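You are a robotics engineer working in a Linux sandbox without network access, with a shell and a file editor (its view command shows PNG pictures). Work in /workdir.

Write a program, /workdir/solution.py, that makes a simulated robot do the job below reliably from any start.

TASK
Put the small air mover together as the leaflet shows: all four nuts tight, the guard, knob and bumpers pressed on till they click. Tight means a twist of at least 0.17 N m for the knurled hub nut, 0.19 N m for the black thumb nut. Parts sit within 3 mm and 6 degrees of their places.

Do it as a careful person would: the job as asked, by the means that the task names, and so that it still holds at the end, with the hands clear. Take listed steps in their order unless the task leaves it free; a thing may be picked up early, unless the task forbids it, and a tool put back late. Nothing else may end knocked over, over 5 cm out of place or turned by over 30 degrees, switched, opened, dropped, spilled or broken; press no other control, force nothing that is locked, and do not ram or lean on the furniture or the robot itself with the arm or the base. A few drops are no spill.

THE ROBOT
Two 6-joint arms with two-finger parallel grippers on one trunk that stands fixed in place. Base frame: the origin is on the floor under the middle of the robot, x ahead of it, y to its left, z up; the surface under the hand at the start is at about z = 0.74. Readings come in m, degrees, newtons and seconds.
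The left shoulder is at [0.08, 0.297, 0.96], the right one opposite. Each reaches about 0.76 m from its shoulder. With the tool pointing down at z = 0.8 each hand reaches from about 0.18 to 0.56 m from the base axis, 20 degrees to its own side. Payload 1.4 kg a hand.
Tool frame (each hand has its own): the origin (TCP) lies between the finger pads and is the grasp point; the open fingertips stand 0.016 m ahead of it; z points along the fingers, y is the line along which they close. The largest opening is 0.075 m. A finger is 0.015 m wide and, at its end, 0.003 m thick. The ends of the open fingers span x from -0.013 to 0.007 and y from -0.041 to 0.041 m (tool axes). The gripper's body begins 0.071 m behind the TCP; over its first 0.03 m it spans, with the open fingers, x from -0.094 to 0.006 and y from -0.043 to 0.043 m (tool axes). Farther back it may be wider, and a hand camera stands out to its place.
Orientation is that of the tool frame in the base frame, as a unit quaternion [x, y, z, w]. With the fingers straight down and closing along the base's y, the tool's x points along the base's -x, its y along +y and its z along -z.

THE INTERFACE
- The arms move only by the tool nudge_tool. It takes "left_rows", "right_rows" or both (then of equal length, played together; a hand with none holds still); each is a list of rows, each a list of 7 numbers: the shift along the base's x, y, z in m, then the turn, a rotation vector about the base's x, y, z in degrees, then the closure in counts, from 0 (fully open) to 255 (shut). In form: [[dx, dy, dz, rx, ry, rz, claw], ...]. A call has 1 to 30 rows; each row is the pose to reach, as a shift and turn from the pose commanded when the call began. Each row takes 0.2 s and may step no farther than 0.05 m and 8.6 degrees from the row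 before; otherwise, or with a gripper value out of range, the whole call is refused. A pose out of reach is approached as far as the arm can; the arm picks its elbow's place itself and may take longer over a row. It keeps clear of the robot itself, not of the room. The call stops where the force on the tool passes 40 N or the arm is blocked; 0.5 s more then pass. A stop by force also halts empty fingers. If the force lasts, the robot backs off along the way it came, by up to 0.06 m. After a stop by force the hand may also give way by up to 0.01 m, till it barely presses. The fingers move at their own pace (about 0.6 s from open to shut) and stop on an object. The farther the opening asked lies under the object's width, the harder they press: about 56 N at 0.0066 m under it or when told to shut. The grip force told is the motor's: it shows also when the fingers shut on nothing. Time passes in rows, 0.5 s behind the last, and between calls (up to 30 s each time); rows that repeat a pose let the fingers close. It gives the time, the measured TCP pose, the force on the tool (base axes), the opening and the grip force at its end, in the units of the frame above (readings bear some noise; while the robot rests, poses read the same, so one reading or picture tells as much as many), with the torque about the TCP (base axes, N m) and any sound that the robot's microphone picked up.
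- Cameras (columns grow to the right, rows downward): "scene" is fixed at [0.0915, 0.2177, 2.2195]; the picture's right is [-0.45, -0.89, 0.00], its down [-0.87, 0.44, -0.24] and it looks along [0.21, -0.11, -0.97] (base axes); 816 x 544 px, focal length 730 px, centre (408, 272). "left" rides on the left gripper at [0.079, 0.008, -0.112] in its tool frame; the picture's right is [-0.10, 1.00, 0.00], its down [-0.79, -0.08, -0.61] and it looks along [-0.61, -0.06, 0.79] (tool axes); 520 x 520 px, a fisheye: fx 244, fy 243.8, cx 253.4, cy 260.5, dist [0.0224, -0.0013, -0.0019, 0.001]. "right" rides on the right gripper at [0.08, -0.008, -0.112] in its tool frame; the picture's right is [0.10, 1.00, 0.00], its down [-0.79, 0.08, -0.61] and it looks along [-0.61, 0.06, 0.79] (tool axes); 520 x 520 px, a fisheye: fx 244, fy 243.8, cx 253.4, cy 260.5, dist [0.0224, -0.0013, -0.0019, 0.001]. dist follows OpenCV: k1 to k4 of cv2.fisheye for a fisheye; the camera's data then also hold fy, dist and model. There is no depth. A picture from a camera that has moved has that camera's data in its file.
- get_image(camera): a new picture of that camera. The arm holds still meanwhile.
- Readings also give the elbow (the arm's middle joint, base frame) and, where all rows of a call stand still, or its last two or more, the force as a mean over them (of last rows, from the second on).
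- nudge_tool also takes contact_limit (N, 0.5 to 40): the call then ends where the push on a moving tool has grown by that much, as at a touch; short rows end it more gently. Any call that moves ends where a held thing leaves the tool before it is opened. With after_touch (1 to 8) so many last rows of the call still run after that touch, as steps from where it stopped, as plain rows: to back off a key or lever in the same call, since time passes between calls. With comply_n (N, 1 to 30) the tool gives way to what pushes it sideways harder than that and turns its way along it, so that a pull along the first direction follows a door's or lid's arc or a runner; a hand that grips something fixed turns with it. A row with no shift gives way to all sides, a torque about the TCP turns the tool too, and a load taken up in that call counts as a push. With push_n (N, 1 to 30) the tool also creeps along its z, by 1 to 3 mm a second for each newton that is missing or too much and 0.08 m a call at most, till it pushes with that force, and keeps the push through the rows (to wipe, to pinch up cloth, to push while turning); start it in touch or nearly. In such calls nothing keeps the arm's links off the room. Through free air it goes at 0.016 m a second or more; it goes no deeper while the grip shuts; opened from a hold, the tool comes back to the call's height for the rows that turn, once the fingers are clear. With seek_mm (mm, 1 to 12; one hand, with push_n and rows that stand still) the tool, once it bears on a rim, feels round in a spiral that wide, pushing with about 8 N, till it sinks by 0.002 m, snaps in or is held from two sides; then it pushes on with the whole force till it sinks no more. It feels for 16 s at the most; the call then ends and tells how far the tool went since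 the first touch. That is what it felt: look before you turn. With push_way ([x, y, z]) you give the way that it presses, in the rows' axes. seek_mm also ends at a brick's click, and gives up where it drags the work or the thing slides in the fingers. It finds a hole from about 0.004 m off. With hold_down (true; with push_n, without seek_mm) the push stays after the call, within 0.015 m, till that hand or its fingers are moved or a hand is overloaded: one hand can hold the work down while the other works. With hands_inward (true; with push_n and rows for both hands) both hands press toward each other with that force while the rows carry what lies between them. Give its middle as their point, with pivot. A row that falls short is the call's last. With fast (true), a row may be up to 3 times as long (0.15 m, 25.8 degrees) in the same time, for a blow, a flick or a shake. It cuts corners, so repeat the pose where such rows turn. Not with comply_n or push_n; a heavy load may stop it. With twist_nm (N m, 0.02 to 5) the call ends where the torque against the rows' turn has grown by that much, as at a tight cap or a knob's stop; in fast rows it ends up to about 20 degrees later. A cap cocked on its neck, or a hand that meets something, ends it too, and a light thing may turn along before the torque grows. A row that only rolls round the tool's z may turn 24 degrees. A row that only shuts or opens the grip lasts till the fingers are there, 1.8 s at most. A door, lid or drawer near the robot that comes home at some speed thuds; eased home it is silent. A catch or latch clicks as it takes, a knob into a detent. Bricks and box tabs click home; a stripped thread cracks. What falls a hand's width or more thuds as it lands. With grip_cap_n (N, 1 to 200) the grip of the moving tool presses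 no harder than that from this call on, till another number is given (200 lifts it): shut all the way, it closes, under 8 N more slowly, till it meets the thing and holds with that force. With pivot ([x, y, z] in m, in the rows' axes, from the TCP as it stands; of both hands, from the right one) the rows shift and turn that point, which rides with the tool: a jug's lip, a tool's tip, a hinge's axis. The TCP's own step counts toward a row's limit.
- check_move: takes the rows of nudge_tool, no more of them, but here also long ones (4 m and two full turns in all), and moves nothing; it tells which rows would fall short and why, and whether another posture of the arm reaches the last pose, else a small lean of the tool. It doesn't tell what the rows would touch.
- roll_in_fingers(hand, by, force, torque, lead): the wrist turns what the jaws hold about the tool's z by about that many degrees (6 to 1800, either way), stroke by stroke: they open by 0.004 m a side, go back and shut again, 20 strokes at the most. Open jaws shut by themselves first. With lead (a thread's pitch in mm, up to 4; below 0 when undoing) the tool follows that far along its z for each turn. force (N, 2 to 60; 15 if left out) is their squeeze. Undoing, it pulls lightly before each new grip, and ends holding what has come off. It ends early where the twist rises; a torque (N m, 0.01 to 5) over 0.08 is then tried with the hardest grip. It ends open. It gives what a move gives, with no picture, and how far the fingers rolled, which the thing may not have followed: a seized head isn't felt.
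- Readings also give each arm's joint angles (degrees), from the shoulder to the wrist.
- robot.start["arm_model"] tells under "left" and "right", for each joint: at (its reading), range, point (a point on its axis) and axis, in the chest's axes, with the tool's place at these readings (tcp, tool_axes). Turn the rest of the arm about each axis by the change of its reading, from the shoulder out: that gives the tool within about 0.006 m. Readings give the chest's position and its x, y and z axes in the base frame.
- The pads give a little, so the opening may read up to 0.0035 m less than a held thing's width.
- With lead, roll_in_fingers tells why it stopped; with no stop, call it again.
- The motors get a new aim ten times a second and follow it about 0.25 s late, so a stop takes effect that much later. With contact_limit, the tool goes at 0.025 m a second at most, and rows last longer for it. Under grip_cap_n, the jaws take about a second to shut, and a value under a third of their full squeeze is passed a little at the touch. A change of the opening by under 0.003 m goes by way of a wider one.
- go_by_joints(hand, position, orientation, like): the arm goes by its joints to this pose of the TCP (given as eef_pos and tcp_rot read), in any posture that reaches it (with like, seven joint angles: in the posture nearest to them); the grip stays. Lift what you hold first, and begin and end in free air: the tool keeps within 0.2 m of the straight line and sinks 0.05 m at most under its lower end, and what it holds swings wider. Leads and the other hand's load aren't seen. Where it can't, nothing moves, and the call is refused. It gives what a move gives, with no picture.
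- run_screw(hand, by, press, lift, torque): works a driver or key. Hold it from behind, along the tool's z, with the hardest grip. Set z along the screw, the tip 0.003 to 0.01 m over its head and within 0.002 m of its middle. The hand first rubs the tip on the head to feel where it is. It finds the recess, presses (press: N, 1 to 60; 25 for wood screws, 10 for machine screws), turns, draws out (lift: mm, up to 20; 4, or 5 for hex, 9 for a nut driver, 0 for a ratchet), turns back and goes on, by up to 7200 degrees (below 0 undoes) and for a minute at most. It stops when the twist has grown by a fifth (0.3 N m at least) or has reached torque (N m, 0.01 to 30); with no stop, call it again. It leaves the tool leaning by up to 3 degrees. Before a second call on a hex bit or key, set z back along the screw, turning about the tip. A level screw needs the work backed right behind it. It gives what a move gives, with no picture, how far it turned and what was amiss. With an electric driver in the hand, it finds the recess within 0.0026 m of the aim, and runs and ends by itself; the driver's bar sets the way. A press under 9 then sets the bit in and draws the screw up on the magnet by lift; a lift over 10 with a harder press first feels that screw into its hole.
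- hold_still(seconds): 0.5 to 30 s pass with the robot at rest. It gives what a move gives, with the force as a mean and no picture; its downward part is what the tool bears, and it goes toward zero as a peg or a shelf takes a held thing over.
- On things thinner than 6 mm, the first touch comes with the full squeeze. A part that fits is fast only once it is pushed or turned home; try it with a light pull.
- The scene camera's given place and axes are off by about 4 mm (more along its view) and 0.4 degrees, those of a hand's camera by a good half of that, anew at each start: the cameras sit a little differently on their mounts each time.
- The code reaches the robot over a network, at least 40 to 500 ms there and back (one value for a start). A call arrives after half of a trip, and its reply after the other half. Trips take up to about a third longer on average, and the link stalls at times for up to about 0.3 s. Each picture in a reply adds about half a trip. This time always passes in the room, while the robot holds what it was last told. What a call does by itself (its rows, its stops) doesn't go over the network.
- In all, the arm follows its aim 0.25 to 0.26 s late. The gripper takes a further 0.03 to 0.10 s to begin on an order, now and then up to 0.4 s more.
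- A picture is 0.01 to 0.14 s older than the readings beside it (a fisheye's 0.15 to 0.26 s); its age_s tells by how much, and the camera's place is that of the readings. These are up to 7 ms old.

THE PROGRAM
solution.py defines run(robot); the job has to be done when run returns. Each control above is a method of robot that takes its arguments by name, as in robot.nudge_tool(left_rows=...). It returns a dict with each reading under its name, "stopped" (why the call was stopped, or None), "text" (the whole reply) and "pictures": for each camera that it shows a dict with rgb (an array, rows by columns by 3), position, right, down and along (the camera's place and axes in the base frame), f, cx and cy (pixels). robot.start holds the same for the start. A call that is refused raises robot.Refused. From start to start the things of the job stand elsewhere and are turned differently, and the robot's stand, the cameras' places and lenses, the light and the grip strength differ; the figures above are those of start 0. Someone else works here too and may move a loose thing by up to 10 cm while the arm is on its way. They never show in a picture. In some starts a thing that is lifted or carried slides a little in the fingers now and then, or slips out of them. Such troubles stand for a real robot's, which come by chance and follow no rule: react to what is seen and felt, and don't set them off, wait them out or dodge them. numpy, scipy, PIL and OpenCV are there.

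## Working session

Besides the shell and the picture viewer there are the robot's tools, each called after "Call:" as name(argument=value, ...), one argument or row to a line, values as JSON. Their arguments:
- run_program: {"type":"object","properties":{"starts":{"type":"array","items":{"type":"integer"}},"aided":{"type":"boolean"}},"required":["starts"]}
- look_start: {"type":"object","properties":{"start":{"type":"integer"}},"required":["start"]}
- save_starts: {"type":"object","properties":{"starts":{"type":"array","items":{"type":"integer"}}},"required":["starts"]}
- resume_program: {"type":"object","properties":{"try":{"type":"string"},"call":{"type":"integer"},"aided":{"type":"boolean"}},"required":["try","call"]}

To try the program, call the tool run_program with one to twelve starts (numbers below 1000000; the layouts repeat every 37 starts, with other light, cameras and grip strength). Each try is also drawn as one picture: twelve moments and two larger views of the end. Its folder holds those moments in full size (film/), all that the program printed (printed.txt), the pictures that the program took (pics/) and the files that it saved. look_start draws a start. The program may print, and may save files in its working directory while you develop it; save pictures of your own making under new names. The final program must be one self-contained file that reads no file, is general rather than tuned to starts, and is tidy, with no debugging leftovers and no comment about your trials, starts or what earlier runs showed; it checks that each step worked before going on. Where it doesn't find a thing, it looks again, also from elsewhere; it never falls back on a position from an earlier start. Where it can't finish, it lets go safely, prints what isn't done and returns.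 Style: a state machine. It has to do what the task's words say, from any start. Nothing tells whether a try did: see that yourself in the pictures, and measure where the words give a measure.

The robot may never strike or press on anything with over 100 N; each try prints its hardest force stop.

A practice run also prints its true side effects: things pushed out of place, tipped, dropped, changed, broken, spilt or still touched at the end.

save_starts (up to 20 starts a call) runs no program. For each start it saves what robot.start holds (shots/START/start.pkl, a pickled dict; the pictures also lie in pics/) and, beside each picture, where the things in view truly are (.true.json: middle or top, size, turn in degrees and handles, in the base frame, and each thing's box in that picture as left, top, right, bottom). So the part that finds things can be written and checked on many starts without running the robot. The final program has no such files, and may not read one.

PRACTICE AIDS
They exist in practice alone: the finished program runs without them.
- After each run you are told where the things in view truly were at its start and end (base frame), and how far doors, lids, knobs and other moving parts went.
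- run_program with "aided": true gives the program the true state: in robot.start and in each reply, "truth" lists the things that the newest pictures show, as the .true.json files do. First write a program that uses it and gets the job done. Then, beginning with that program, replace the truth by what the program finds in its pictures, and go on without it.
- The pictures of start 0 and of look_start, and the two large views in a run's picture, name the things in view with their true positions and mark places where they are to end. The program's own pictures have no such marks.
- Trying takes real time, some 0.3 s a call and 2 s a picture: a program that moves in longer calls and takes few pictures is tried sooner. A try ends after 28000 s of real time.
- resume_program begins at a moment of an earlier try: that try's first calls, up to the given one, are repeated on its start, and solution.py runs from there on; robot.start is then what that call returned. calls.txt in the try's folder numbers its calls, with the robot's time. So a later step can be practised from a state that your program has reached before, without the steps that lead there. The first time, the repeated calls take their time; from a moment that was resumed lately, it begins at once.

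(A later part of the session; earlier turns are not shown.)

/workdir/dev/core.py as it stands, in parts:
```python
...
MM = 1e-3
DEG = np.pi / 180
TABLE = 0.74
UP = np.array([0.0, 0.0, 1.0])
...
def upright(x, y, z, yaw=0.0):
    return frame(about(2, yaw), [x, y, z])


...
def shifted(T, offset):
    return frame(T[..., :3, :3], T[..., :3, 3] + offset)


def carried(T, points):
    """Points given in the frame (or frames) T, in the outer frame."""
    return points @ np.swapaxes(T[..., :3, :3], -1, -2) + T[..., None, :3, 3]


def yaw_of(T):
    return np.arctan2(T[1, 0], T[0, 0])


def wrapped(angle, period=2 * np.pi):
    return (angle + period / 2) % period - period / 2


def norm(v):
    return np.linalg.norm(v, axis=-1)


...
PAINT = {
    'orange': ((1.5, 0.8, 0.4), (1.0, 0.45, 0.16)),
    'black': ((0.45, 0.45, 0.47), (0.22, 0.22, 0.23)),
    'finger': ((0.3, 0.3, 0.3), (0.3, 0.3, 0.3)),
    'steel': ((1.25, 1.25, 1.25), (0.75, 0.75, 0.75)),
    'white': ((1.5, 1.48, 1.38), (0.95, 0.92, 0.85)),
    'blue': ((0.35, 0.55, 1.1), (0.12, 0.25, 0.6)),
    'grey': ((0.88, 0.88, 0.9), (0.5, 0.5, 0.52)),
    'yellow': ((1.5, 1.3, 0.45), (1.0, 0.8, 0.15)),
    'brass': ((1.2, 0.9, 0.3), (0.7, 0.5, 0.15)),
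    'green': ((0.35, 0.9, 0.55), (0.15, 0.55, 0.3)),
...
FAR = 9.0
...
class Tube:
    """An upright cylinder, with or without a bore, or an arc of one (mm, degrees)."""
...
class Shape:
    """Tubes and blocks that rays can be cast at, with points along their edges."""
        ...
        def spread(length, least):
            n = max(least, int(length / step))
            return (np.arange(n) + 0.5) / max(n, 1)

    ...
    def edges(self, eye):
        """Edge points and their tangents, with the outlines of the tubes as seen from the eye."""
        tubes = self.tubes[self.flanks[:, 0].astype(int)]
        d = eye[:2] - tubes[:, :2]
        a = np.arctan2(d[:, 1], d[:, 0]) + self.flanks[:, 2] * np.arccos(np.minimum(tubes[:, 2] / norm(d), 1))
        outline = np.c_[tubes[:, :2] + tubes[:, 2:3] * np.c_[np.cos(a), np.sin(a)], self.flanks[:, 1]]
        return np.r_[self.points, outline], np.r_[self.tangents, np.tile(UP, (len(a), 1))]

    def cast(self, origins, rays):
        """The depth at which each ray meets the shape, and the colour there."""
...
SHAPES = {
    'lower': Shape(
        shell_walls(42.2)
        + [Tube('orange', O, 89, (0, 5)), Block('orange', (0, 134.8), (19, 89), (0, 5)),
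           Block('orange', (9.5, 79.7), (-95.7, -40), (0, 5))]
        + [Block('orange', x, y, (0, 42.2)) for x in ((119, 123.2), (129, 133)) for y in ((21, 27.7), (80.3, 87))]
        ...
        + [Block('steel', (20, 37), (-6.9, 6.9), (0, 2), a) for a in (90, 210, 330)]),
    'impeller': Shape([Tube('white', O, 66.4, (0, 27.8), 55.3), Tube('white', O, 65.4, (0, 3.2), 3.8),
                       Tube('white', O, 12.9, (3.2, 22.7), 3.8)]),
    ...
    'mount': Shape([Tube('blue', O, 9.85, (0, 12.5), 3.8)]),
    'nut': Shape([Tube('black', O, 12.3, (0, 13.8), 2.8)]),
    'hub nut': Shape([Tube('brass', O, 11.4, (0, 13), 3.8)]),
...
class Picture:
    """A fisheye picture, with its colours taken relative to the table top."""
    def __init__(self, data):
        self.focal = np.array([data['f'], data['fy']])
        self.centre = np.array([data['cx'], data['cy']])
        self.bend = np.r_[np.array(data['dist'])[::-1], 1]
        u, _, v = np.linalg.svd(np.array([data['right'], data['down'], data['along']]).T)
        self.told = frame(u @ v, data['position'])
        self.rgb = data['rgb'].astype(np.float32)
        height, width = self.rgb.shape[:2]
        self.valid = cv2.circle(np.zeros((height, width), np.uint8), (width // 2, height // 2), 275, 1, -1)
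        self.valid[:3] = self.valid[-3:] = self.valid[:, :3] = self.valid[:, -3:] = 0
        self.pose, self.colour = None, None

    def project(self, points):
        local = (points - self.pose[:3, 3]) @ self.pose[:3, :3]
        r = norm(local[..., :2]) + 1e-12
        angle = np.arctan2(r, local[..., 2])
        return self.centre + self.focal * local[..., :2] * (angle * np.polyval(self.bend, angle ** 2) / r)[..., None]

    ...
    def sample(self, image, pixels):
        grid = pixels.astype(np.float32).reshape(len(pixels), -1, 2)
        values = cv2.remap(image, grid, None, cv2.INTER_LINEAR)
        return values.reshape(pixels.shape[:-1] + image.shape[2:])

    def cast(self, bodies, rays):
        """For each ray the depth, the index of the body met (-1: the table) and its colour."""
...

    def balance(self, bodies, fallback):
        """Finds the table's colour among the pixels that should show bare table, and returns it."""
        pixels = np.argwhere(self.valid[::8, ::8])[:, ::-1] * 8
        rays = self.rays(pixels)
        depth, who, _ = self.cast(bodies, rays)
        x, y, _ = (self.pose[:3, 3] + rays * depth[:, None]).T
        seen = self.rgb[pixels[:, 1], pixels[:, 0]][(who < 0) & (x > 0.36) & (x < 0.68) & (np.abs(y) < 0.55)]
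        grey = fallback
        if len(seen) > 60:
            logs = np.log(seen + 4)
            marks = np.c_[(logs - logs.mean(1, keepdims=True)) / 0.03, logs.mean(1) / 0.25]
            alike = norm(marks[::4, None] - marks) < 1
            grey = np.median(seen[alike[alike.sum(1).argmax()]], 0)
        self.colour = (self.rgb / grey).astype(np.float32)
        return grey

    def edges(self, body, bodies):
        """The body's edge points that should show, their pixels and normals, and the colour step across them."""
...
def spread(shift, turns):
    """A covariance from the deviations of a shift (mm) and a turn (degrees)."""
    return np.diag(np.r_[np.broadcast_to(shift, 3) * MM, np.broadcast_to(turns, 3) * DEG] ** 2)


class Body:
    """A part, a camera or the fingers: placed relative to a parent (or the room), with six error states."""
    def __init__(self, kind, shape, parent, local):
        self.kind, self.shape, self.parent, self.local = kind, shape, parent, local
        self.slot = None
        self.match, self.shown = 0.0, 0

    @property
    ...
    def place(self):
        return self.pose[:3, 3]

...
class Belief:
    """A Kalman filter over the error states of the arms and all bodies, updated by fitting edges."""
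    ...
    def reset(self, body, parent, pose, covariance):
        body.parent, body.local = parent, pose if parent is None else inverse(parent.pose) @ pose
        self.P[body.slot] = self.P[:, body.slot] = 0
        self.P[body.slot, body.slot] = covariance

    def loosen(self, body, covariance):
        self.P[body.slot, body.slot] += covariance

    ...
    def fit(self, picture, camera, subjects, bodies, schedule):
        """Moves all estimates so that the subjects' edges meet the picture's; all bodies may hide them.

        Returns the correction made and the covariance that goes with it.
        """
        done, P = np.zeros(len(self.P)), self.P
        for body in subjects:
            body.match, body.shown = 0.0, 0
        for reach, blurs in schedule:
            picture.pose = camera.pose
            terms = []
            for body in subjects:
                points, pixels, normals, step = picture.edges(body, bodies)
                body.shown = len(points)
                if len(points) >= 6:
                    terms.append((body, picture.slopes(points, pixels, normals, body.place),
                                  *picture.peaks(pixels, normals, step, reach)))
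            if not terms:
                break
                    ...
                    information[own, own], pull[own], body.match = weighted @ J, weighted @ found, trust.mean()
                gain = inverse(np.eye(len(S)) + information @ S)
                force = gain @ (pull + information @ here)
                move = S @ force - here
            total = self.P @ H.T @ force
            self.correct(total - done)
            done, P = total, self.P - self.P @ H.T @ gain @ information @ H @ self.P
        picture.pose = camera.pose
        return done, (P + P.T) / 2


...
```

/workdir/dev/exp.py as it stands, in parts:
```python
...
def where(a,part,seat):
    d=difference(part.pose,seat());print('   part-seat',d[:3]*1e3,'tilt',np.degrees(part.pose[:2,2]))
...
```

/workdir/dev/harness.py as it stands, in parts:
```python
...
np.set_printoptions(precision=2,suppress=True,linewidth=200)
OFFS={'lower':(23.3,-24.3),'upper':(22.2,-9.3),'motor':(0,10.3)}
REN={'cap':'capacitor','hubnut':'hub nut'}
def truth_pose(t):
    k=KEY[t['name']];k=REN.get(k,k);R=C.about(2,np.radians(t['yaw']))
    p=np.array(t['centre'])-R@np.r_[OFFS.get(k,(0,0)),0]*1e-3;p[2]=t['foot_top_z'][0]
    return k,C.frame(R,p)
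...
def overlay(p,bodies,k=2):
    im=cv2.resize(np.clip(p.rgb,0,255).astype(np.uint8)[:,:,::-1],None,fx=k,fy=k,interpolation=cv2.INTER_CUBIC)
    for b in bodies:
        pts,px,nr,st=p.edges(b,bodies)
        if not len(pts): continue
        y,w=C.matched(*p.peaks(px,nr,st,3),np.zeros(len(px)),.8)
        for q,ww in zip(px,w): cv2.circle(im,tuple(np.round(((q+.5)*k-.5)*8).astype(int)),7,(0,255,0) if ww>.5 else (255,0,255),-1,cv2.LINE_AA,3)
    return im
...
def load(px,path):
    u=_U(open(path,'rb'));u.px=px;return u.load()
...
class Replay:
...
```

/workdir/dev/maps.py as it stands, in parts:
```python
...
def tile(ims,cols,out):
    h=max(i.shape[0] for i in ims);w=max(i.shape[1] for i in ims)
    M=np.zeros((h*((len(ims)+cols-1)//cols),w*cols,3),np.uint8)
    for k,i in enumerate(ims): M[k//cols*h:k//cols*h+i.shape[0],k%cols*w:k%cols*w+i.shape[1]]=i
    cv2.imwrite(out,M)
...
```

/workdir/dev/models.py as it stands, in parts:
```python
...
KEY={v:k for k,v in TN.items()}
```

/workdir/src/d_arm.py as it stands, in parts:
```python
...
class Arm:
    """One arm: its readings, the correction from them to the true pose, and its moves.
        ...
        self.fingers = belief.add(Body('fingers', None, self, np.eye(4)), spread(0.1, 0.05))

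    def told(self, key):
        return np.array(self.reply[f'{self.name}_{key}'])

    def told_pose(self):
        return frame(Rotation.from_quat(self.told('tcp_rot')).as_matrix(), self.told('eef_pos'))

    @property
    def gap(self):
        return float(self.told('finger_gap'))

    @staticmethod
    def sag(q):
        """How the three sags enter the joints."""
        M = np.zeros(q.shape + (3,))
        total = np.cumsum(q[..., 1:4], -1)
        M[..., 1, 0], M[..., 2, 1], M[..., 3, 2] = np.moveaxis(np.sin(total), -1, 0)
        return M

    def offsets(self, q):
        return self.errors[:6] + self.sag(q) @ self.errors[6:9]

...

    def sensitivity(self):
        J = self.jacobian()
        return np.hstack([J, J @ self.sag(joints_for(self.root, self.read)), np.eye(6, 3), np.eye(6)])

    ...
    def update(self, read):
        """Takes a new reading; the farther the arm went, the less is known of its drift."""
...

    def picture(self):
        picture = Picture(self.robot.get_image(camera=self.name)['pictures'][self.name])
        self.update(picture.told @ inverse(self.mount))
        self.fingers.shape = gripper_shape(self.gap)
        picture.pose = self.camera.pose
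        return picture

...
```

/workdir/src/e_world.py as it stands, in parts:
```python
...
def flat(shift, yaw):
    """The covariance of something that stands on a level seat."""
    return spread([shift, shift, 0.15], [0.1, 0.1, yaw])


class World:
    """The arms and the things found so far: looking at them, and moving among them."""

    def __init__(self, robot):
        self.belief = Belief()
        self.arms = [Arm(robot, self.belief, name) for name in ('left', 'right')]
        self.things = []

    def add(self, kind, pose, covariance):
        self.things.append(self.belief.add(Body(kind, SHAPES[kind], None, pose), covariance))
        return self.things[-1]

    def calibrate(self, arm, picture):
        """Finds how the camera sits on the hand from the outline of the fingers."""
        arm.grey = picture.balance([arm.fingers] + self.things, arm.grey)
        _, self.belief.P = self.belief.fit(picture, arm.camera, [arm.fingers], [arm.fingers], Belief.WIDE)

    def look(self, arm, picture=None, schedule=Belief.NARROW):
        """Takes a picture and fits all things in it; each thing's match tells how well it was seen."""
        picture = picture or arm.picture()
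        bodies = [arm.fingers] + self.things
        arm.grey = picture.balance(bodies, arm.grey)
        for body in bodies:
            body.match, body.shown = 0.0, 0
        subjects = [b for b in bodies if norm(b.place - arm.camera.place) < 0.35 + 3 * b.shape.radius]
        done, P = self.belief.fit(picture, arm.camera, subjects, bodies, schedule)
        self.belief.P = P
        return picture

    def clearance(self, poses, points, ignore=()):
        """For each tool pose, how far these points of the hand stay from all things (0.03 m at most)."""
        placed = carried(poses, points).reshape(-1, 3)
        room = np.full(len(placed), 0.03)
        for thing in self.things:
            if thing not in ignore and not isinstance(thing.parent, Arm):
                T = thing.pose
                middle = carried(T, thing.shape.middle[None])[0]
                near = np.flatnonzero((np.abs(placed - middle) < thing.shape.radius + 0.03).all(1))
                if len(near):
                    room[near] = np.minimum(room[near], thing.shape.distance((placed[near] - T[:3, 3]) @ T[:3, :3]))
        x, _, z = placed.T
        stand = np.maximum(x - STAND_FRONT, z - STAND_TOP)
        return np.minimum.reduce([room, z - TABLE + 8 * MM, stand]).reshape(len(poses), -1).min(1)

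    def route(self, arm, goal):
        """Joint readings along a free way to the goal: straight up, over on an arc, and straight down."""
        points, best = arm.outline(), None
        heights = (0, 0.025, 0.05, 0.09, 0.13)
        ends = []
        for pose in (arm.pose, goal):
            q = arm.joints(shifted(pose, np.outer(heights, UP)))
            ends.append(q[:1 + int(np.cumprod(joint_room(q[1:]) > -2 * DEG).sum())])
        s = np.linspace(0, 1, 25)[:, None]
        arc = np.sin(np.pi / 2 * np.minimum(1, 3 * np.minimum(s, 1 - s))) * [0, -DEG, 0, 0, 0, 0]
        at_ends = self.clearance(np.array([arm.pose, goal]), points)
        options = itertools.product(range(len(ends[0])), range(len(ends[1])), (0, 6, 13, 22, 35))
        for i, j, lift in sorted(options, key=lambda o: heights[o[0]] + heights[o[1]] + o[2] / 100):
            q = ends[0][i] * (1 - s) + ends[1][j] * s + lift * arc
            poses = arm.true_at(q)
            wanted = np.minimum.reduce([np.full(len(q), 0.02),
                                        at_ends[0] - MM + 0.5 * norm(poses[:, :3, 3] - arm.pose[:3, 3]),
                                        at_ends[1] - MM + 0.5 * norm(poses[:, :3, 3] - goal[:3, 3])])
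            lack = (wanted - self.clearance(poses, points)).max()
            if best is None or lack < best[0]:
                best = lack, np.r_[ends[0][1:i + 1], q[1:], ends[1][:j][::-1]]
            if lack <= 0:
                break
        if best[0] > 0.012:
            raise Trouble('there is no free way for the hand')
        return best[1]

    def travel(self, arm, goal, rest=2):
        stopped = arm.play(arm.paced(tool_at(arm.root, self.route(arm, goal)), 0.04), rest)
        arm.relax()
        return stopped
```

View /workdir/v/a.png

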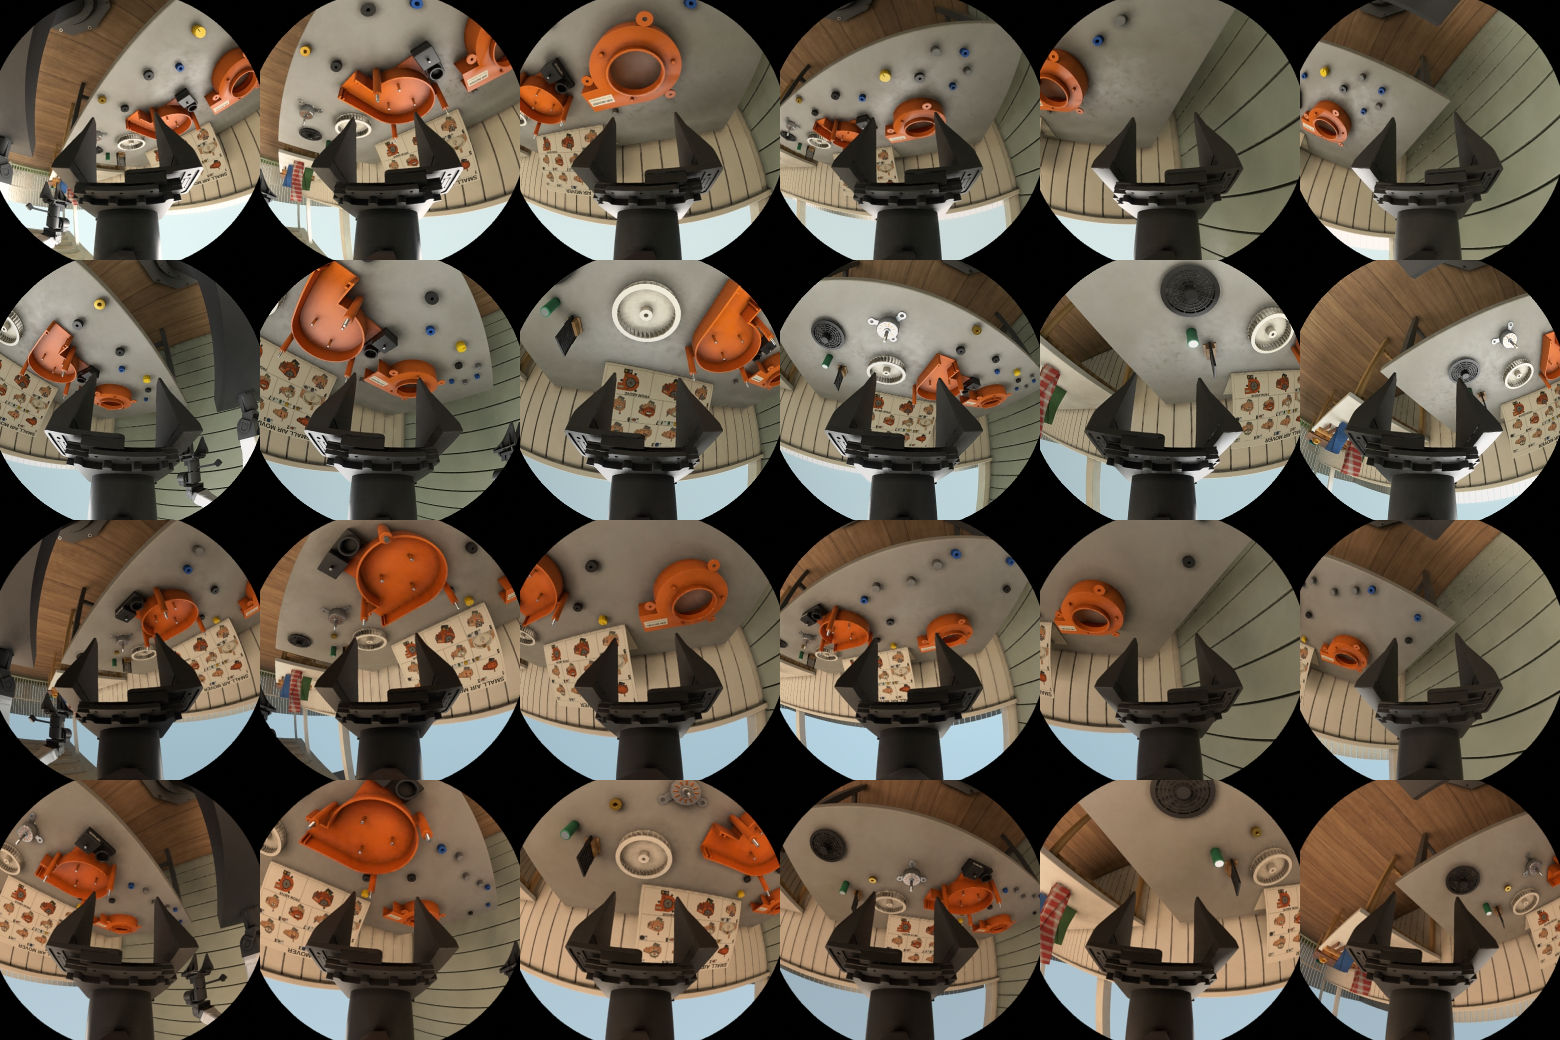

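```bash
cd /workdir; cp -r src src_v1; cp dev/core.py dev/core_v1.py; python - <<'E'
import re
p='src/b_shapes.py';s=open(p).read()
s=s.replace("'brass': ((1.2, 0.9, 0.3), (0.7, 0.5, 0.15)),","'brass': ((0.8, 0.6, 0.2), (0.7, 0.5, 0.15)),")
s=s.replace("""'nut': Shape([Tube('black', O, 12.3, (0, 13.8), 2.8)]),""","""'nut': Shape([Tube('black', O, 12.4, (3.7, 14.4), 2.8), Tube('black', O, 7.5, (0, 3.7), 2.8)]),""")
s=s.replace("'grey': ((0.88, 0.88, 0.9), (0.5, 0.5, 0.52)),","'grey': ((0.86, 0.88, 0.94), (0.5, 0.51, 0.55)),")
open(p,'w').write(s)
p='src/c_vision.py';s=open(p).read()
s=s.replace("""        self.slot = None
        self.match, self.shown = 0.0, 0
""","""        self.slot, self.seen = None, False
        self.match, self.shown = 0.0, 0
""")
s=s.replace("""    def sensitivity(self):
        return np.eye(6) if""","""    @property
    def root(self):
        \"\"\"The thing on the table, or in a hand, that this one sits on.\"\"\"
        return self.parent.root if isinstance(self.parent, Body) else self

    def sensitivity(self):
        return np.eye(6) if""")
s=s.replace("""    def loosen(self, body, covariance):""","""    def saved(self):
        return self.P.copy(), [dict(vars(node)) for node in self.nodes]

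    def restore(self, saved):
        self.P = saved[0].copy()
        for node, values in zip(self.nodes, saved[1]):
            vars(node).update(values)

    def loosen(self, body, covariance):""")
s=s.replace('''all bodies may hide them.

        Returns the correction made and the covariance that goes with it.
        """''','''all bodies may hide them."""''')
s=s.replace("""        return done, (P + P.T) / 2
""","""        self.P = (P + P.T) / 2


def joint_match(bodies):
    \"\"\"The share of these bodies' edge points that the last fit found, and their number.\"\"\"
    shown = sum(b.shown for b in bodies)
    return sum(b.match * b.shown for b in bodies) / max(shown, 1), shown
""")
s=s.replace("""            for body in subjects:
                points, pixels, normals, step = picture.edges(body, bodies)
                body.shown = len(points)
                if len(points) >= 6:
""","""            for body in subjects:
                points, pixels, normals, step = picture.edges(body, bodies)
                body.shown = len(points) if len(points) >= 6 else 0
                if body.shown:
""")
s=s.replace("""        for body in subjects:
            body.match, body.shown = 0.0, 0
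        for reach""","""        for reach""")
open(p,'w').write(s)
E
cat > src/e_find.py <<'E'
# ---------------------------------------------------------------- finding things in a picture

# The paint that gives each thing away, and the height and radius (mm) of the blob that it makes.
BLOBS = {'lower': ('orange', 22, 85), 'upper': ('orange', 35, 85), 'impeller': ('white', 14, 64),
         'guard': ('black', 6, 54), 'stand': ('black', 45, 26), 'capacitor': ('green', 20, 16),
         'knob': ('yellow', 10, 14), 'hub nut': ('brass', 7, 12), 'mount': ('blue', 7, 10),
         'nut': ('black', 8, 13), 'motor': ('steel', 15, 30), 'bumper': ('grey', 6, 11)}
# The turn after which a thing looks and fits the same again; round things are not listed.
PERIOD = {'lower': 360 * DEG, 'upper': 360 * DEG, 'knob': 360 * DEG, 'motor': 120 * DEG,
          'grille': 180 * DEG, 'stand': 180 * DEG}


def tints(colour):
    """Hue and saturation as three channels that sum to nought, plus a little of the brightness."""
    grey = colour.mean(-1, keepdims=True) + 0.12
    return ((colour + 0.12) / grey - 1 + 0.2 * np.log(grey / 1.12)).astype(np.float32)


def saturation(tint):
    return norm(tint - tint.mean(-1, keepdims=True))


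class Chart:
    """A picture laid onto a level plane, without the things already known: it suggests where a thing may be."""

    def __init__(self, picture, bodies, kind):
        paint, height, radius = BLOBS[kind]
        self.picture, self.paint = picture, paint
        self.cell = np.clip(radius / 5, 2.5, 6) * MM
        self.radius = radius * MM / self.cell
        eye = picture.pose[:3, 3]
        x, y = np.arange(0.16, 0.86, self.cell), eye[1] + np.arange(-0.4, 0.4, self.cell)
        self.points = np.stack(np.meshgrid(x, y, [TABLE + height * MM], indexing='ij'), -1)[:, :, 0]
        pixels = picture.project(self.points)
        self.open = picture.sample(picture.uncovered(bodies), pixels / 4) * (norm(self.points - eye) < 0.46)
        self.tint = tints(picture.sample(picture.colour, pixels))
        self.bare = (saturation(self.tint) < 0.07) & (np.abs(self.tint.mean(-1)) < 0.15)

    def blurred(self, values, width):
        weights = self.open.astype(np.float32)
        blur = lambda image: cv2.GaussianBlur(image.astype(np.float32), (0, 0), width * self.radius)
        return blur(values * weights) / (blur(weights) + 0.02)

    def blobs(self, count):
        """The cells where the paint stands out most from bare table round it."""
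        if self.paint == 'steel':
            grey = self.tint.mean(-1)
            like = 4 * np.abs(grey - self.blurred(grey, 0.25)) * (saturation(self.tint) < 0.15)
        else:
            wanted = tints(np.mean(PAINT[self.paint], 0))
            along = self.tint @ wanted / norm(wanted)
            like = np.clip(along - 0.8 * norm(self.tint - along[..., None] * wanted / norm(wanted)), -0.1, None)
            like = np.minimum(like, 1.3 * norm(wanted) + 0.1)
        score = (self.blurred(like, 0.55) - self.blurred(like, 1.6)) * np.minimum(self.blurred(self.bare, 2), 0.35)
        cells = np.argwhere((score == ndimage.maximum_filter(score, int(2 * self.radius))) & (score > 0.008))
        return cells[np.argsort(-score[tuple(cells.T)])[:count]]

    def best_shift(self, group, cell):
        """Slides a drawing of the group round this cell; returns how well it fits at best, and the shift."""
        size, slack = int(1.9 * self.radius), int(0.7 * self.radius)
        window = np.stack(np.meshgrid(*[np.arange(-size, size + 1)] * 2, [0], indexing='ij'), -1)[:, :, 0]
        rays = (self.points[tuple(cell)] + window * self.cell - self.picture.pose[:3, 3]).reshape(-1, 3)
        drawn = tints(self.picture.cast(group, rays / norm(rays)[:, None])[2]).reshape(window.shape)
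        around = lambda image: cv2.getRectSubPix(
            image.astype(np.float32), (2 * (size + slack) + 1,) * 2, (float(cell[1]), float(cell[0])))
        seen = [around(self.tint[..., k] * self.open) for k in range(3)] + [around(self.open)]
        weights = [2 * drawn[..., k] for k in range(3)] + [-norm(drawn) ** 2]
        gain = sum(cv2.matchTemplate(a, np.ascontiguousarray(b), cv2.TM_CCORR) for a, b in zip(seen, weights))
        return gain.max(), np.r_[np.array(np.unravel_index(gain.argmax(), gain.shape)) - slack, 0] * self.cell

    def guesses(self, group, cell):
        """Poses in which the group's first thing may stand at this blob."""
        thing, before = group[0], group[0].local
        spot = upright(*self.points[tuple(cell)][:2], TABLE)
        if thing.kind not in PERIOD or thing.kind == 'knob':
            return [spot]
        tried = []
        for yaw in np.arange(0, PERIOD[thing.kind] - DEG, 20 * DEG):
            thing.local = spot @ upright(0, 0, 0, yaw)
            gain, shift = (0, 0) if self.paint == 'steel' else self.best_shift(group, cell)
            tried.append((gain, shifted(thing.local, shift)))
        thing.local = before
        return [pose for _, pose in sorted(tried, key=lambda t: -t[0])[:6 if self.paint == 'steel' else 4]]


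def colour_errors(picture, group, bodies):
    """How far the group's hue and its brightness, against the table beside it, are from the model's."""
    corners = picture.project(np.vstack([carried(b.pose, b.shape.points) for b in group]))
    low, high = corners.min(0), corners.max(0)
    pixels = np.stack(np.meshgrid(*np.linspace(1.4 * low - 0.4 * high, 1.4 * high - 0.4 * low, 28).T), -1).reshape(-1, 2)
    pixels = pixels[picture.sample(picture.valid, pixels) > 0]
    if len(pixels) < 50:
        return np.inf, np.inf
    _, who, drawn = picture.cast(bodies, picture.rays(pixels))
    seen = picture.sample(picture.colour, pixels)
    own = np.isin(who, [bodies.index(b) for b in group])
    table = (who < 0) & (saturation(tints(seen)) < 0.12)
    if own.sum() < 30 or table.sum() < 30:
        return np.inf, np.inf
    off = np.median(tints(seen[own] / np.median(seen[table], 0)) - tints(drawn[own]), 0)
    return saturation(off), off.mean() / 0.2


def pointer_turn(picture, knob, bodies):
    """How far the dark line on the knob is turned from the model's y axis, if it shows clearly."""
    angles = np.arange(-180, 180, 2) * DEG
    radii = np.arange(4.5, 11.1, 1) * MM
    points = np.stack(np.broadcast_arrays(-np.outer(np.sin(angles), radii), np.outer(np.cos(angles), radii),
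                                          knob.shape.high[2]), -1)
    pixels = picture.project(carried(knob.pose, points.reshape(-1, 3)))
    clear = (picture.cast(bodies, picture.rays(pixels))[1] == bodies.index(knob)) & (picture.sample(picture.valid, pixels) > 0)
    light = picture.sample(picture.colour, pixels)[:, :2].mean(1).reshape(len(angles), -1)
    dark = np.median(1 - light / (ndimage.median_filter(light, (35, 1), mode='wrap') + 0.05), 1)
    dark = ndimage.gaussian_filter1d(dark, 2, mode='wrap')
    k = dark.argmax()
    rival = np.roll(dark, -k)[15:-15].max()
    return angles[k] if clear.mean() > 0.85 and dark[k] - rival > 0.05 else None


E
python - <<'E'
p='/workdir/src/c_vision.py';s=open(p).read()
s=s.replace("""    def balance(self, bodies, fallback):""","""    def uncovered(self, bodies):
        \"\"\"A quarter-size mask of the pixels that none of these bodies covers.\"\"\"
        key = [id(b) for b in bodies]
        if self.mask is None or self.mask[0] != key:
            mask = self.valid[::4, ::4].copy()
            rows, columns = np.nonzero(mask)
            mask[rows, columns] = self.cast(bodies, self.rays(np.c_[columns, rows] * 4))[1] < 0
            self.mask = key, cv2.erode(mask, np.ones((3, 3)))
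        return self.mask[1]

    def balance(self, bodies, fallback):""")
s=s.replace("self.pose, self.colour = None, None","self.pose, self.colour, self.mask = None, None, None")
open(p,'w').write(s)
p='/workdir/src/d_arm.py';s=open(p).read()
s=s.replace("""    def picture(self):
        picture = Picture(self.robot.get_image(camera=self.name)['pictures'][self.name])
""","""    def picture(self, reply=None):
        picture = Picture((reply or self.robot.get_image(camera=self.name))['pictures'][self.name])
""")
open(p,'w').write(s)
p='/workdir/src/e_world.py';s=open(p).read()
a=s.index("class World:");b=s.index("    def clearance(")
s=s[:a]+'''class World:
    """The arms and the things: looking at them, finding them, and moving among them.

    A thing that is not where it should be counts as unseen, but stays an obstacle until it is found again.
    """

    def __init__(self, robot):
        self.belief = Belief()
        self.arms = [Arm(robot, self.belief, name) for name in ('left', 'right')]
        self.things = [self.belief.add(Body(kind, SHAPES[kind], None, upright(-FAR, 0, TABLE)), flat(1, 1))
                       for kind in [*BLOBS, 'grille'] for _ in range(3 if kind in ('mount', 'nut', 'bumper') else 1)]
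        stand = self.first('stand')
        self.belief.reset(self.first('grille'), stand, shifted(stand.pose, 5 * MM * UP), spread(0.7, 1))

    def first(self, kind):
        return next(thing for thing in self.things if thing.kind == kind)

    def group(self, thing):
        """The thing with all that sits on it."""
        return [thing] + [b for b in self.things if b.root is thing and b is not thing]

    def scene(self, arm):
        return [arm.fingers] + [b for b in self.things if b.root.seen]

    def unseen(self):
        return [b for b in self.things if b.parent is None and not b.seen]

    def calibrate(self, arm, picture):
        """Finds how the camera sits on the hand from the outline of the fingers."""
        saved = self.belief.saved()
        self.belief.fit(picture, arm.camera, [arm.fingers], [arm.fingers], Belief.WIDE)
        if arm.fingers.match > 0.68:
            arm.fingers.seen = True
        else:
            self.belief.restore(saved)

    def look(self, arm, schedule=Belief.NARROW, reply=None):
        """Takes a picture, fits the things in it, and looks in it for those that are missing."""
        picture = arm.picture(reply)
        bodies = self.scene(arm)
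        arm.grey = picture.balance(bodies, arm.grey)
        for body in [arm.fingers] + self.things:
            body.match, body.shown = 0.0, 0
        if not arm.fingers.seen:
            self.calibrate(arm, picture)
            if not arm.fingers.seen:
                return picture
        subjects = [b for b in bodies if norm(b.place - arm.camera.place) < 0.35 + 3 * b.shape.radius
                    and b.root.parent in (None, arm)]
        saved = self.belief.saved()
        self.belief.fit(picture, arm.camera, subjects, bodies, schedule)
        scores = {b: joint_match(self.group(b)) for b in subjects[1:] if b.root is b}
        weak = [b for b, (match, shown) in scores.items() if shown and match < (0.3 if b.parent else 0.42)]
        if weak:
            self.belief.restore(saved)
            self.belief.fit(picture, arm.camera, [b for b in subjects if b.root not in weak], bodies, schedule)
        for thing in weak:
            if thing.parent is None and scores[thing][1] >= 12 + 400 * thing.shape.radius:
                thing.seen = self.regain(arm, picture, thing)
        for kind in BLOBS:
            self.find(arm, picture, [b for b in self.unseen() if b.kind == kind])
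        knob = self.first('knob')
        if knob.match > 0.5 and norm(knob.place - arm.camera.place) < 0.3:
            off = pointer_turn(picture, knob, self.scene(arm))
            if off is not None:
                knob.local = knob.local @ upright(0, 0, 0, off)
        return picture

    def regain(self, arm, picture, thing):
        """Tries whether the thing has only been pushed a little."""
        saved = self.belief.saved()
        self.belief.loosen(thing, flat(8, 4))
        self.belief.fit(picture, arm.camera, self.group(thing), self.scene(arm), Belief.WIDE)
        if joint_match(self.group(thing))[0] > 0.5:
            return True
        self.belief.restore(saved)
        return False

    def find(self, arm, picture, missing):
        """Tries the missing things, all of one kind, at the likeliest blobs and keeps those that fit."""
        if not missing:
            return
        chart = Chart(picture, self.scene(arm), missing[0].kind)
        for cell in chart.blobs(len(missing) + 2):
            thing = min(missing, key=lambda b: norm(b.place - chart.points[tuple(cell)]))
            saved, best = self.belief.saved(), (0, None)
            for pose in chart.guesses(self.group(thing), cell):
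                best = max(best, (self.trial(arm, picture, thing, pose), self.belief.saved()), key=lambda t: t[0])
                self.belief.restore(saved)
            if best[0] > 0:
                self.belief.restore(best[1])
                missing.remove(thing)
            if not missing:
                return

    def trial(self, arm, picture, thing, pose):
        """Fits the thing from this pose on; returns its match, or nought if it does not look right there."""
        group, size = self.group(thing), thing.shape.radius
        self.belief.reset(thing, None, pose, flat(30, 12))
        thing.seen = True
        bodies = self.scene(arm)
        self.belief.fit(picture, arm.camera, group, bodies, Belief.WIDE[size < 0.02:])
        match, shown = joint_match(group)
        hue, light = colour_errors(picture, group, bodies) if match > 0.3 else (np.inf, np.inf)
        return self.verdict(thing, match, shown, hue, light)

    def verdict(self, thing, match, shown, hue, light):
        return match * (match > 0.6 and shown > 18 + 1300 * thing.shape.radius and hue < 0.3 and abs(light) < 0.6)

'''+s[b:]
open('/workdir/src/f_world.py','w').write(s)
E
rm src/e_world.py; mv src/f_hand.py src/g_hand.py; sed -i '/^# The turn after which a part fits/d; /^PERIOD = {.motor/d' src/g_hand.py; cat dev/build.py
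cd dev; sed -i 's/\[a-f\]/[a-z]/' build.py; python build.py; sed -i "s/'lower':(23.3,-24.3)/'lower':(22.5,-24.3)/" harness.py
cat > det.py <<'E'
from harness import *
from core import *
import core
def test(folder,ov=False):
    R=Replay(folder);w=World(R);rows=[]
    T={}
    for e in R.L:
        for t in e['r'].get('truth') or []:
            if t['name'] in KEY: T[(t['name'],tuple(t['centre']))]=truth_pose(t)
    T=list(T.values());T+=[('stand',P) for k,P in T if k=='grille']
    def near(b,tol=.03):
        c=[(norm(P[:2,3]-b.place[:2]),P) for k,P in T if k==b.kind]
        d,P=min(c,key=lambda c:c[0]) if c else (9,np.eye(4));return d,wrapped(yaw_of(b.pose)-yaw_of(P),PERIOD[b.kind])/DEG if b.kind in PERIOD else 0
    v0=World.verdict;state={}
    def v(s,thing,*a):
        r=v0(s,thing,*a);rows.append((folder,state['n'],thing.kind,*a,*near(thing),r,norm(thing.place-state['arm'].camera.place)));return r
    World.verdict=v;t0=time.process_time();hist=[]
    for e in R.L:
        for a in w.arms:
            if a.name in (e['r'].get('pictures') or {}) and e['name'] in('start','get_image'):
                state.update(n=e['n'],arm=a);before=[b.seen for b in w.things];p=w.look(a,Belief.WIDE,e['r'])
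                hist.append(f"{len(w.unseen())}{'' if a.fingers.seen else '?'}"+''.join('-'+b.kind[:3] for b,s in zip(w.things,before) if s and not b.seen))
                if ov: cv2.imwrite(f"/workdir/tmp/d_{e['n']:02d}{a.name[0]}.jpg",overlay(p,w.scene(a)))
    World.verdict=v0
    res=[(b,*near(b)) for b in w.things if b.root.seen]
    print(folder,f'cpu {time.process_time()-t0:.0f}',' '.join(hist),'| miss',[b.kind for b in w.unseen()],'med %.1f'%(np.median([d for b,d,y in res])*1e3),'bad',[(b.kind,round(d*1e3),round(y)) for b,d,y in res if d>.012 or abs(y)>5],flush=True)
    return rows
if __name__=='__main__':
    from multiprocessing import Pool
    if len(sys.argv)>1: rows=test(sys.argv[1],True)
    else: rows=sum(Pool(2).map(test,[f'014_start{s}' for s in range(12)],1),[])
    pickle.dump(rows,open('/workdir/tmp/rows.pkl','wb'))
E
export OMP_NUM_THREADS=1 OPENBLAS_NUM_THREADS=1; time python det.py
```

```text
import glob
src=''.join(open(f).read() for f in sorted(glob.glob('/workdir/src/[a-z]_*.py')))
open('/workdir/dev/core.py','w').write(src.rstrip()+'\n')multiprocessing.pool.RemoteTraceback: 
"""
Traceback (most recent call last):
  File "/workdir/dev/det.py", line 21, in test
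    state.update(n=e['n'],arm=a);before=[b.seen for b in w.things];p=w.look(a,Belief.WIDE,e['r'])
                                                                     ~~~~~~^^^^^^^^^^^^^^^^^^^^^^
  File "/workdir/dev/core.py", line 966, in look
    self.find(arm, picture, [b for b in self.unseen() if b.kind == kind])
    ~~~~~~~~~^^^^^^^^^^^^^^^^^^^^^^^^^^^^^^^^^^^^^^^^^^^^^^^^^^^^^^^^^^^^
  File "/workdir/dev/core.py", line 993, in find
    best = max(best, (self.trial(arm, picture, thing, pose), self.belief.saved()), key=lambda t: t[0])
                      ~~~~~~~~~~^^^^^^^^^^^^^^^^^^^^^^^^^^^
  File "/workdir/dev/core.py", line 1007, in trial
    self.belief.fit(picture, arm.camera, group, bodies, Belief.WIDE[size < 0.02:])
                                                        ~~~~~~~~~~~^^^^^^^^^^^^^^
TypeError: slice indices must be integers or None or have an __index__ method
"""

The above exception was the direct cause of the following exception:

Traceback (most recent call last):
  File "/workdir/dev/det.py", line 31, in <module>
    else: rows=sum(Pool(2).map(test,[f'014_start{s}' for s in range(12)],1),[])
                   ~~~~~~~~~~~^^^^^^^^^^^^^^^^^^^^^^^^^^^^^^^^^^^^^^^^^^^^^
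TypeError: slice indices must be integers or None or have an __index__ method

real	0m5.515s
user	0m7.233s
sys	0m0.852s
```

```bash
cd /workdir; sed -i 's/Belief.WIDE\[size < 0.02:\]/Belief.WIDE[1:] if size < 0.02 else Belief.WIDE/' src/f_world.py; cd dev; python build.py; export OMP_NUM_THREADS=1 OPENBLAS_NUM_THREADS=1; time python det.py 2>&1 | tail -30 | cut -c1-250
cat > st.py <<'E'
import pickle,numpy as np
R=pickle.load(open('/workdir/tmp/rows.pkl','rb'))
for k in dict.fromkeys(r[2] for r in R):
    A=np.array([r[3:] for r in R if r[2]==k],float);good=(A[:,4]<.03)&(np.abs(A[:,5])<(8 if k!='knob' else 999))
    g=A[good&(A[:,0]>.45)];b=A[~good];pc=lambda x:'/'.join('%.2f'%v for v in np.percentile(x[np.isfinite(x)],[0,15,50,85,100])) if np.isfinite(x).any() else '-'
    print(k,len(g),len(b),'match',pc(g[:,0]),'shown',np.percentile(g[:,1],[0,50]) if len(g) else 0,'hue',pc(g[:,2]),'light',pc(g[:,3]))
    print('     false:',' '.join('(%.2f %d h%.2f l%.2f d%.0f)'%(*x[:4],x[4]*1e3) for x in b[np.argsort(-b[:,0])[:6]]))
E
python st.py
```

```text
014_start0 cpu 48 10 8 8 8 7 7 7 7 7 7 5 4 4 4 | miss ['impeller', 'bumper', 'bumper', 'bumper'] med 5.1 bad [('knob', 4, -24)]
014_start1 cpu 48 11 9 8 8 8 8 8 8 8 8 7 7 7 7 | miss ['impeller', 'capacitor', 'knob', 'hub nut', 'bumper', 'bumper', 'bumper'] med 3.5 bad []
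014_start2 cpu 64 10 8 7 7 7 7 7 7 9-low-upp 7 5 5 5 5 | miss ['impeller', 'knob', 'bumper', 'bumper', 'bumper'] med 5.8 bad []
014_start3 cpu 73 17 13 11-sta 10 10 9 9 9 9 9 8 6 6 5 | miss ['impeller', 'motor', 'bumper', 'bumper', 'bumper'] med 3.0 bad [('knob', 2, 139)]
014_start4 cpu 45 12 10 10 8 8 7 7 7 7 7 6 5 5 5 | miss ['impeller', 'knob', 'bumper', 'bumper', 'bumper'] med 3.7 bad [('nut', 614, 0)]
014_start5 cpu 46 14 11 10 9 9 7 7 7 7 7 7 6 6 6 | miss ['impeller', 'capacitor', 'knob', 'bumper', 'bumper', 'bumper'] med 3.4 bad []
014_start6 cpu 43 16 14 12 12 10 8 8 8 8 8 8 6 5 4 | miss ['impeller', 'bumper', 'bumper', 'bumper'] med 4.0 bad [('stand', 191, 89), ('nut', 580, 0), ('grille', 191, 90)]
014_start7 cpu 47 13 11 9 9 9 7 7 7 7 7 6 5 5 5 | miss ['impeller', 'capacitor', 'bumper', 'bumper', 'bumper'] med 2.2 bad [('knob', 2, 160)]
014_start8 cpu 47 15 14 9 8 8 8 8 8 8 8 6 4 4 4 | miss ['impeller', 'bumper', 'bumper', 'bumper'] med 3.1 bad []
014_start9 cpu 46 13 12 9 9-sta 8 8 8 8 7 7 5 5 5 5 | miss ['impeller', 'knob', 'bumper', 'bumper', 'bumper'] med 2.3 bad []
014_start11 cpu 32 11 8 7 7 7 7 7 7 7 7 6 6 6 6 | miss ['impeller', 'knob', 'hub nut', 'bumper', 'bumper', 'bumper'] med 1.4 bad []
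014_start10 cpu 51 17 16 13 11 9 7 7 7 7 7 5 4 4 4 | miss ['impeller', 'bumper', 'bumper', 'bumper'] med 1.8 bad [('knob', 1, 175)]
lower 25 151 match 0.75/0.78/0.79/0.81/0.82 shown [476. 641.] hue 0.01/0.04/0.08/0.17/0.33 light -0.27/-0.18/-0.16/-0.07/-0.04
     false: (0.57 369 h0.17 l-0.08 d6) (0.48 319 h0.04 l-0.14 d16) (0.48 326 h0.03 l-0.15 d11) (0.37 384 h0.02 l-0.02 d379) (0.34 420 h0.05 l0.00 d306) (0.34 460 h0.01 l-0.03 d378)
upper 19 109 match 0.74/0.79/0.82/0.84/0.84 shown [243. 425.] hue 0.01/0.04/0.09/0.13/0.20 light -0.17/-0.16/-0.07/0.01/0.10
     false: (0.71 232 h0.07 l-0.01 d6) (0.68 286 h0.02 l0.05 d6) (0.68 372 h0.09 l-0.10 d6) (0.68 286 h0.02 l0.04 d5) (0.62 225 h0.10 l-0.08 d3) (0.62 377 h0.07 l0.00 d8)
impeller 0 481 match - shown 0 hue - light -
     false: (0.87 29 hinf linf d639) (0.87 8 hinf linf d967) (0.87 8 hinf linf d977) (0.86 8 hinf linf d1021) (0.86 8 hinf linf d1129) (0.86 9 hinf linf d976)
guard 15 215 match 0.59/0.70/0.75/0.79/0.81 shown [ 44. 123.] hue 0.00/0.01/0.01/0.02/0.04 light -0.31/-0.20/-0.12/-0.01/0.06
     false: (0.78 11 hinf linf d805) (0.76 134 h0.02 l0.08 d31) (0.74 10 hinf linf d804) (0.74 21 hinf linf d920) (0.66 38 h0.01 l0.02 d496) (0.66 34 hinf linf d327)
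stand 35 1225 match 0.72/0.78/0.83/0.86/0.86 shown [ 93. 137.] hue 0.00/0.01/0.02/0.06/0.09 light -0.11/-0.10/0.08/0.18/0.24
     false: (0.73 7 hinf linf d1307) (0.72 6 hinf linf d272) (0.70 75 h0.04 l0.28 d202) (0.70 65 h0.05 l0.28 d205) (0.66 64 h0.07 l0.29 d202) (0.65 32 hinf linf d653)
capacitor 21 321 match 0.75/0.79/0.82/0.84/0.86 shown [61. 83.] hue 0.20/0.26/0.30/0.36/0.42 light -0.02/0.07/0.17/0.27/0.33
     false: (0.78 13 hinf linf d595) (0.69 10 hinf linf d648) (0.66 12 hinf linf d383) (0.65 48 h0.63 l0.62 d275) (0.56 43 h0.73 l0.47 d760) (0.55 42 h0.65 l0.53 d186)
knob 43 284 match 0.77/0.84/0.85/0.86/0.87 shown [19. 40.] hue 0.03/0.05/0.11/0.19/0.35 light -0.15/-0.03/0.03/0.11/0.27
     false: (0.85 6 hinf linf d841) (0.78 6 hinf linf d475) (0.61 16 h0.14 l-0.39 d774) (0.61 35 h0.24 l-0.14 d257) (0.60 40 h0.46 l-0.60 d762) (0.59 40 h0.43 l-0.61 d293)
hub nut 23 182 match 0.47/0.66/0.78/0.83/0.86 shown [31. 42.] hue 0.11/0.17/0.25/0.48/0.60 light 0.04/0.11/0.41/0.73/0.87
     false: (0.87 8 hinf linf d422) (0.85 6 hinf linf d1224) (0.81 39 h0.18 l0.50 d43) (0.80 8 hinf linf d810) (0.76 39 h0.14 l0.68 d437) (0.63 8 hinf linf d265)
mount 40 113 match 0.76/0.80/0.86/0.87/0.87 shown [21.  49.5] hue 0.06/0.09/0.12/0.19/0.29 light 0.01/0.08/0.13/0.17/0.26
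     false: (0.62 50 h0.68 l0.39 d388) (0.56 16 h0.99 l0.01 d173) (0.54 51 h0.83 l0.38 d703) (0.47 50 h1.00 l0.39 d493) (0.44 50 h1.14 l-0.10 d301) (0.44 50 h1.00 l0.34 d384)
nut 38 98 match 0.76/0.85/0.86/0.87/0.87 shown [10. 48.] hue 0.00/0.01/0.02/0.03/0.07 light -0.21/-0.08/0.09/0.21/0.54
     false: (0.80 48 h0.01 l0.00 d53) (0.80 48 h0.03 l0.52 d38) (0.64 48 h0.03 l0.41 d616) (0.61 44 h0.01 l0.48 d577) (0.56 46 h0.29 l-0.01 d420) (0.56 49 h0.08 l0.49 d320)
motor 54 1540 match 0.47/0.75/0.81/0.84/0.85 shown [ 64. 136.] hue 0.01/0.01/0.02/0.04/0.06 light -0.37/-0.26/-0.10/-0.05/0.02
     false: (0.72 70 h0.01 l-0.10 d16) (0.70 69 h0.01 l-0.09 d15) (0.63 23 hinf linf d616) (0.63 127 h0.01 l-0.21 d24) (0.63 126 h0.02 l-0.16 d5) (0.63 117 h0.01 l-0.19 d20)
bumper 52 784 match 0.51/0.84/0.86/0.87/0.87 shown [13. 24.] hue 0.01/0.02/0.03/0.04/0.07 light -0.13/-0.02/0.03/0.06/0.23
     false: (0.87 8 h0.01 l0.07 d295) (0.87 17 h0.02 l0.06 d202) (0.87 26 h0.03 l0.07 d416) (0.87 16 h0.03 l0.04 d295) (0.87 26 h0.03 l0.07 d156) (0.87 26 h0.02 l0.00 d85)
real	5m5.767s
user	9m32.343s
sys	0m18.555s
```

```bash
cd /workdir/dev; export OMP_NUM_THREADS=1 OPENBLAS_NUM_THREADS=1; cat > dbg.py <<'E'
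from det import *
from maps import tile
ims=[]
def one(folder,n,kinds):
    R=Replay(folder);w=World(R);e=[e for e in R.L if e['n']==n][0];a=[a for a in w.arms if a.name==e['args']['camera']][0]
    p=a.picture(e['r']);p.balance([a.fingers],a.grey)
    for k in kinds:
        c=Chart(p,[a.fingers],k);im=np.clip(p.sample(p.colour,p.project(c.points))*150*c.open[...,None],0,255).astype(np.uint8)[:,:,::-1].copy()
        im[...,1]=np.where(c.bare,im[...,1],im[...,1]*.8)
        for i,cell in enumerate(c.blobs(4)): cv2.circle(im,(int(cell[1]),int(cell[0])),3,(0,0,255),-1 if i==0 else 1)
        ims.append(cv2.resize(im,(400,350)))
for f,n in(('014_start2',19),('014_start9',19),('014_start9',21),('014_start2',21)): one(f,n,['impeller'])
tile(ims,4,'../v/a.png')
E
python dbg.py; python - <<'E'
import pickle,numpy as np
R=pickle.load(open('/workdir/tmp/rows.pkl','rb'))
print([(r[0][4:],r[1],*np.round(r[3:8],2).tolist()) for r in R if r[2]=='impeller' and r[7]<.05][:12])
print([(r[0][4:],r[1],r[2],*np.round(r[3:8],2).tolist()) for r in R if r[9]>0 and r[7]>.1 and r[2]!='bumper'])
E
```

```text
[]
[('start3', 0, 'stand', 0.63, 126.0, 0.14, -0.19, 0.67), ('start3', 0, 'stand', 0.61, 123.0, 0.09, -0.05, 0.66), ('start4', 0, 'nut', 0.64, 48.0, 0.03, 0.41, 0.62), ('start6', 0, 'stand', 0.66, 64.0, 0.07, 0.29, 0.2), ('start6', 0, 'stand', 0.7, 65.0, 0.05, 0.28, 0.2), ('start6', 0, 'stand', 0.7, 75.0, 0.04, 0.28, 0.2), ('start6', 0, 'nut', 0.61, 44.0, 0.01, 0.48, 0.58), ('start9', 3, 'stand', 0.63, 123.0, 0.04, 0.03, 0.4)]
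```

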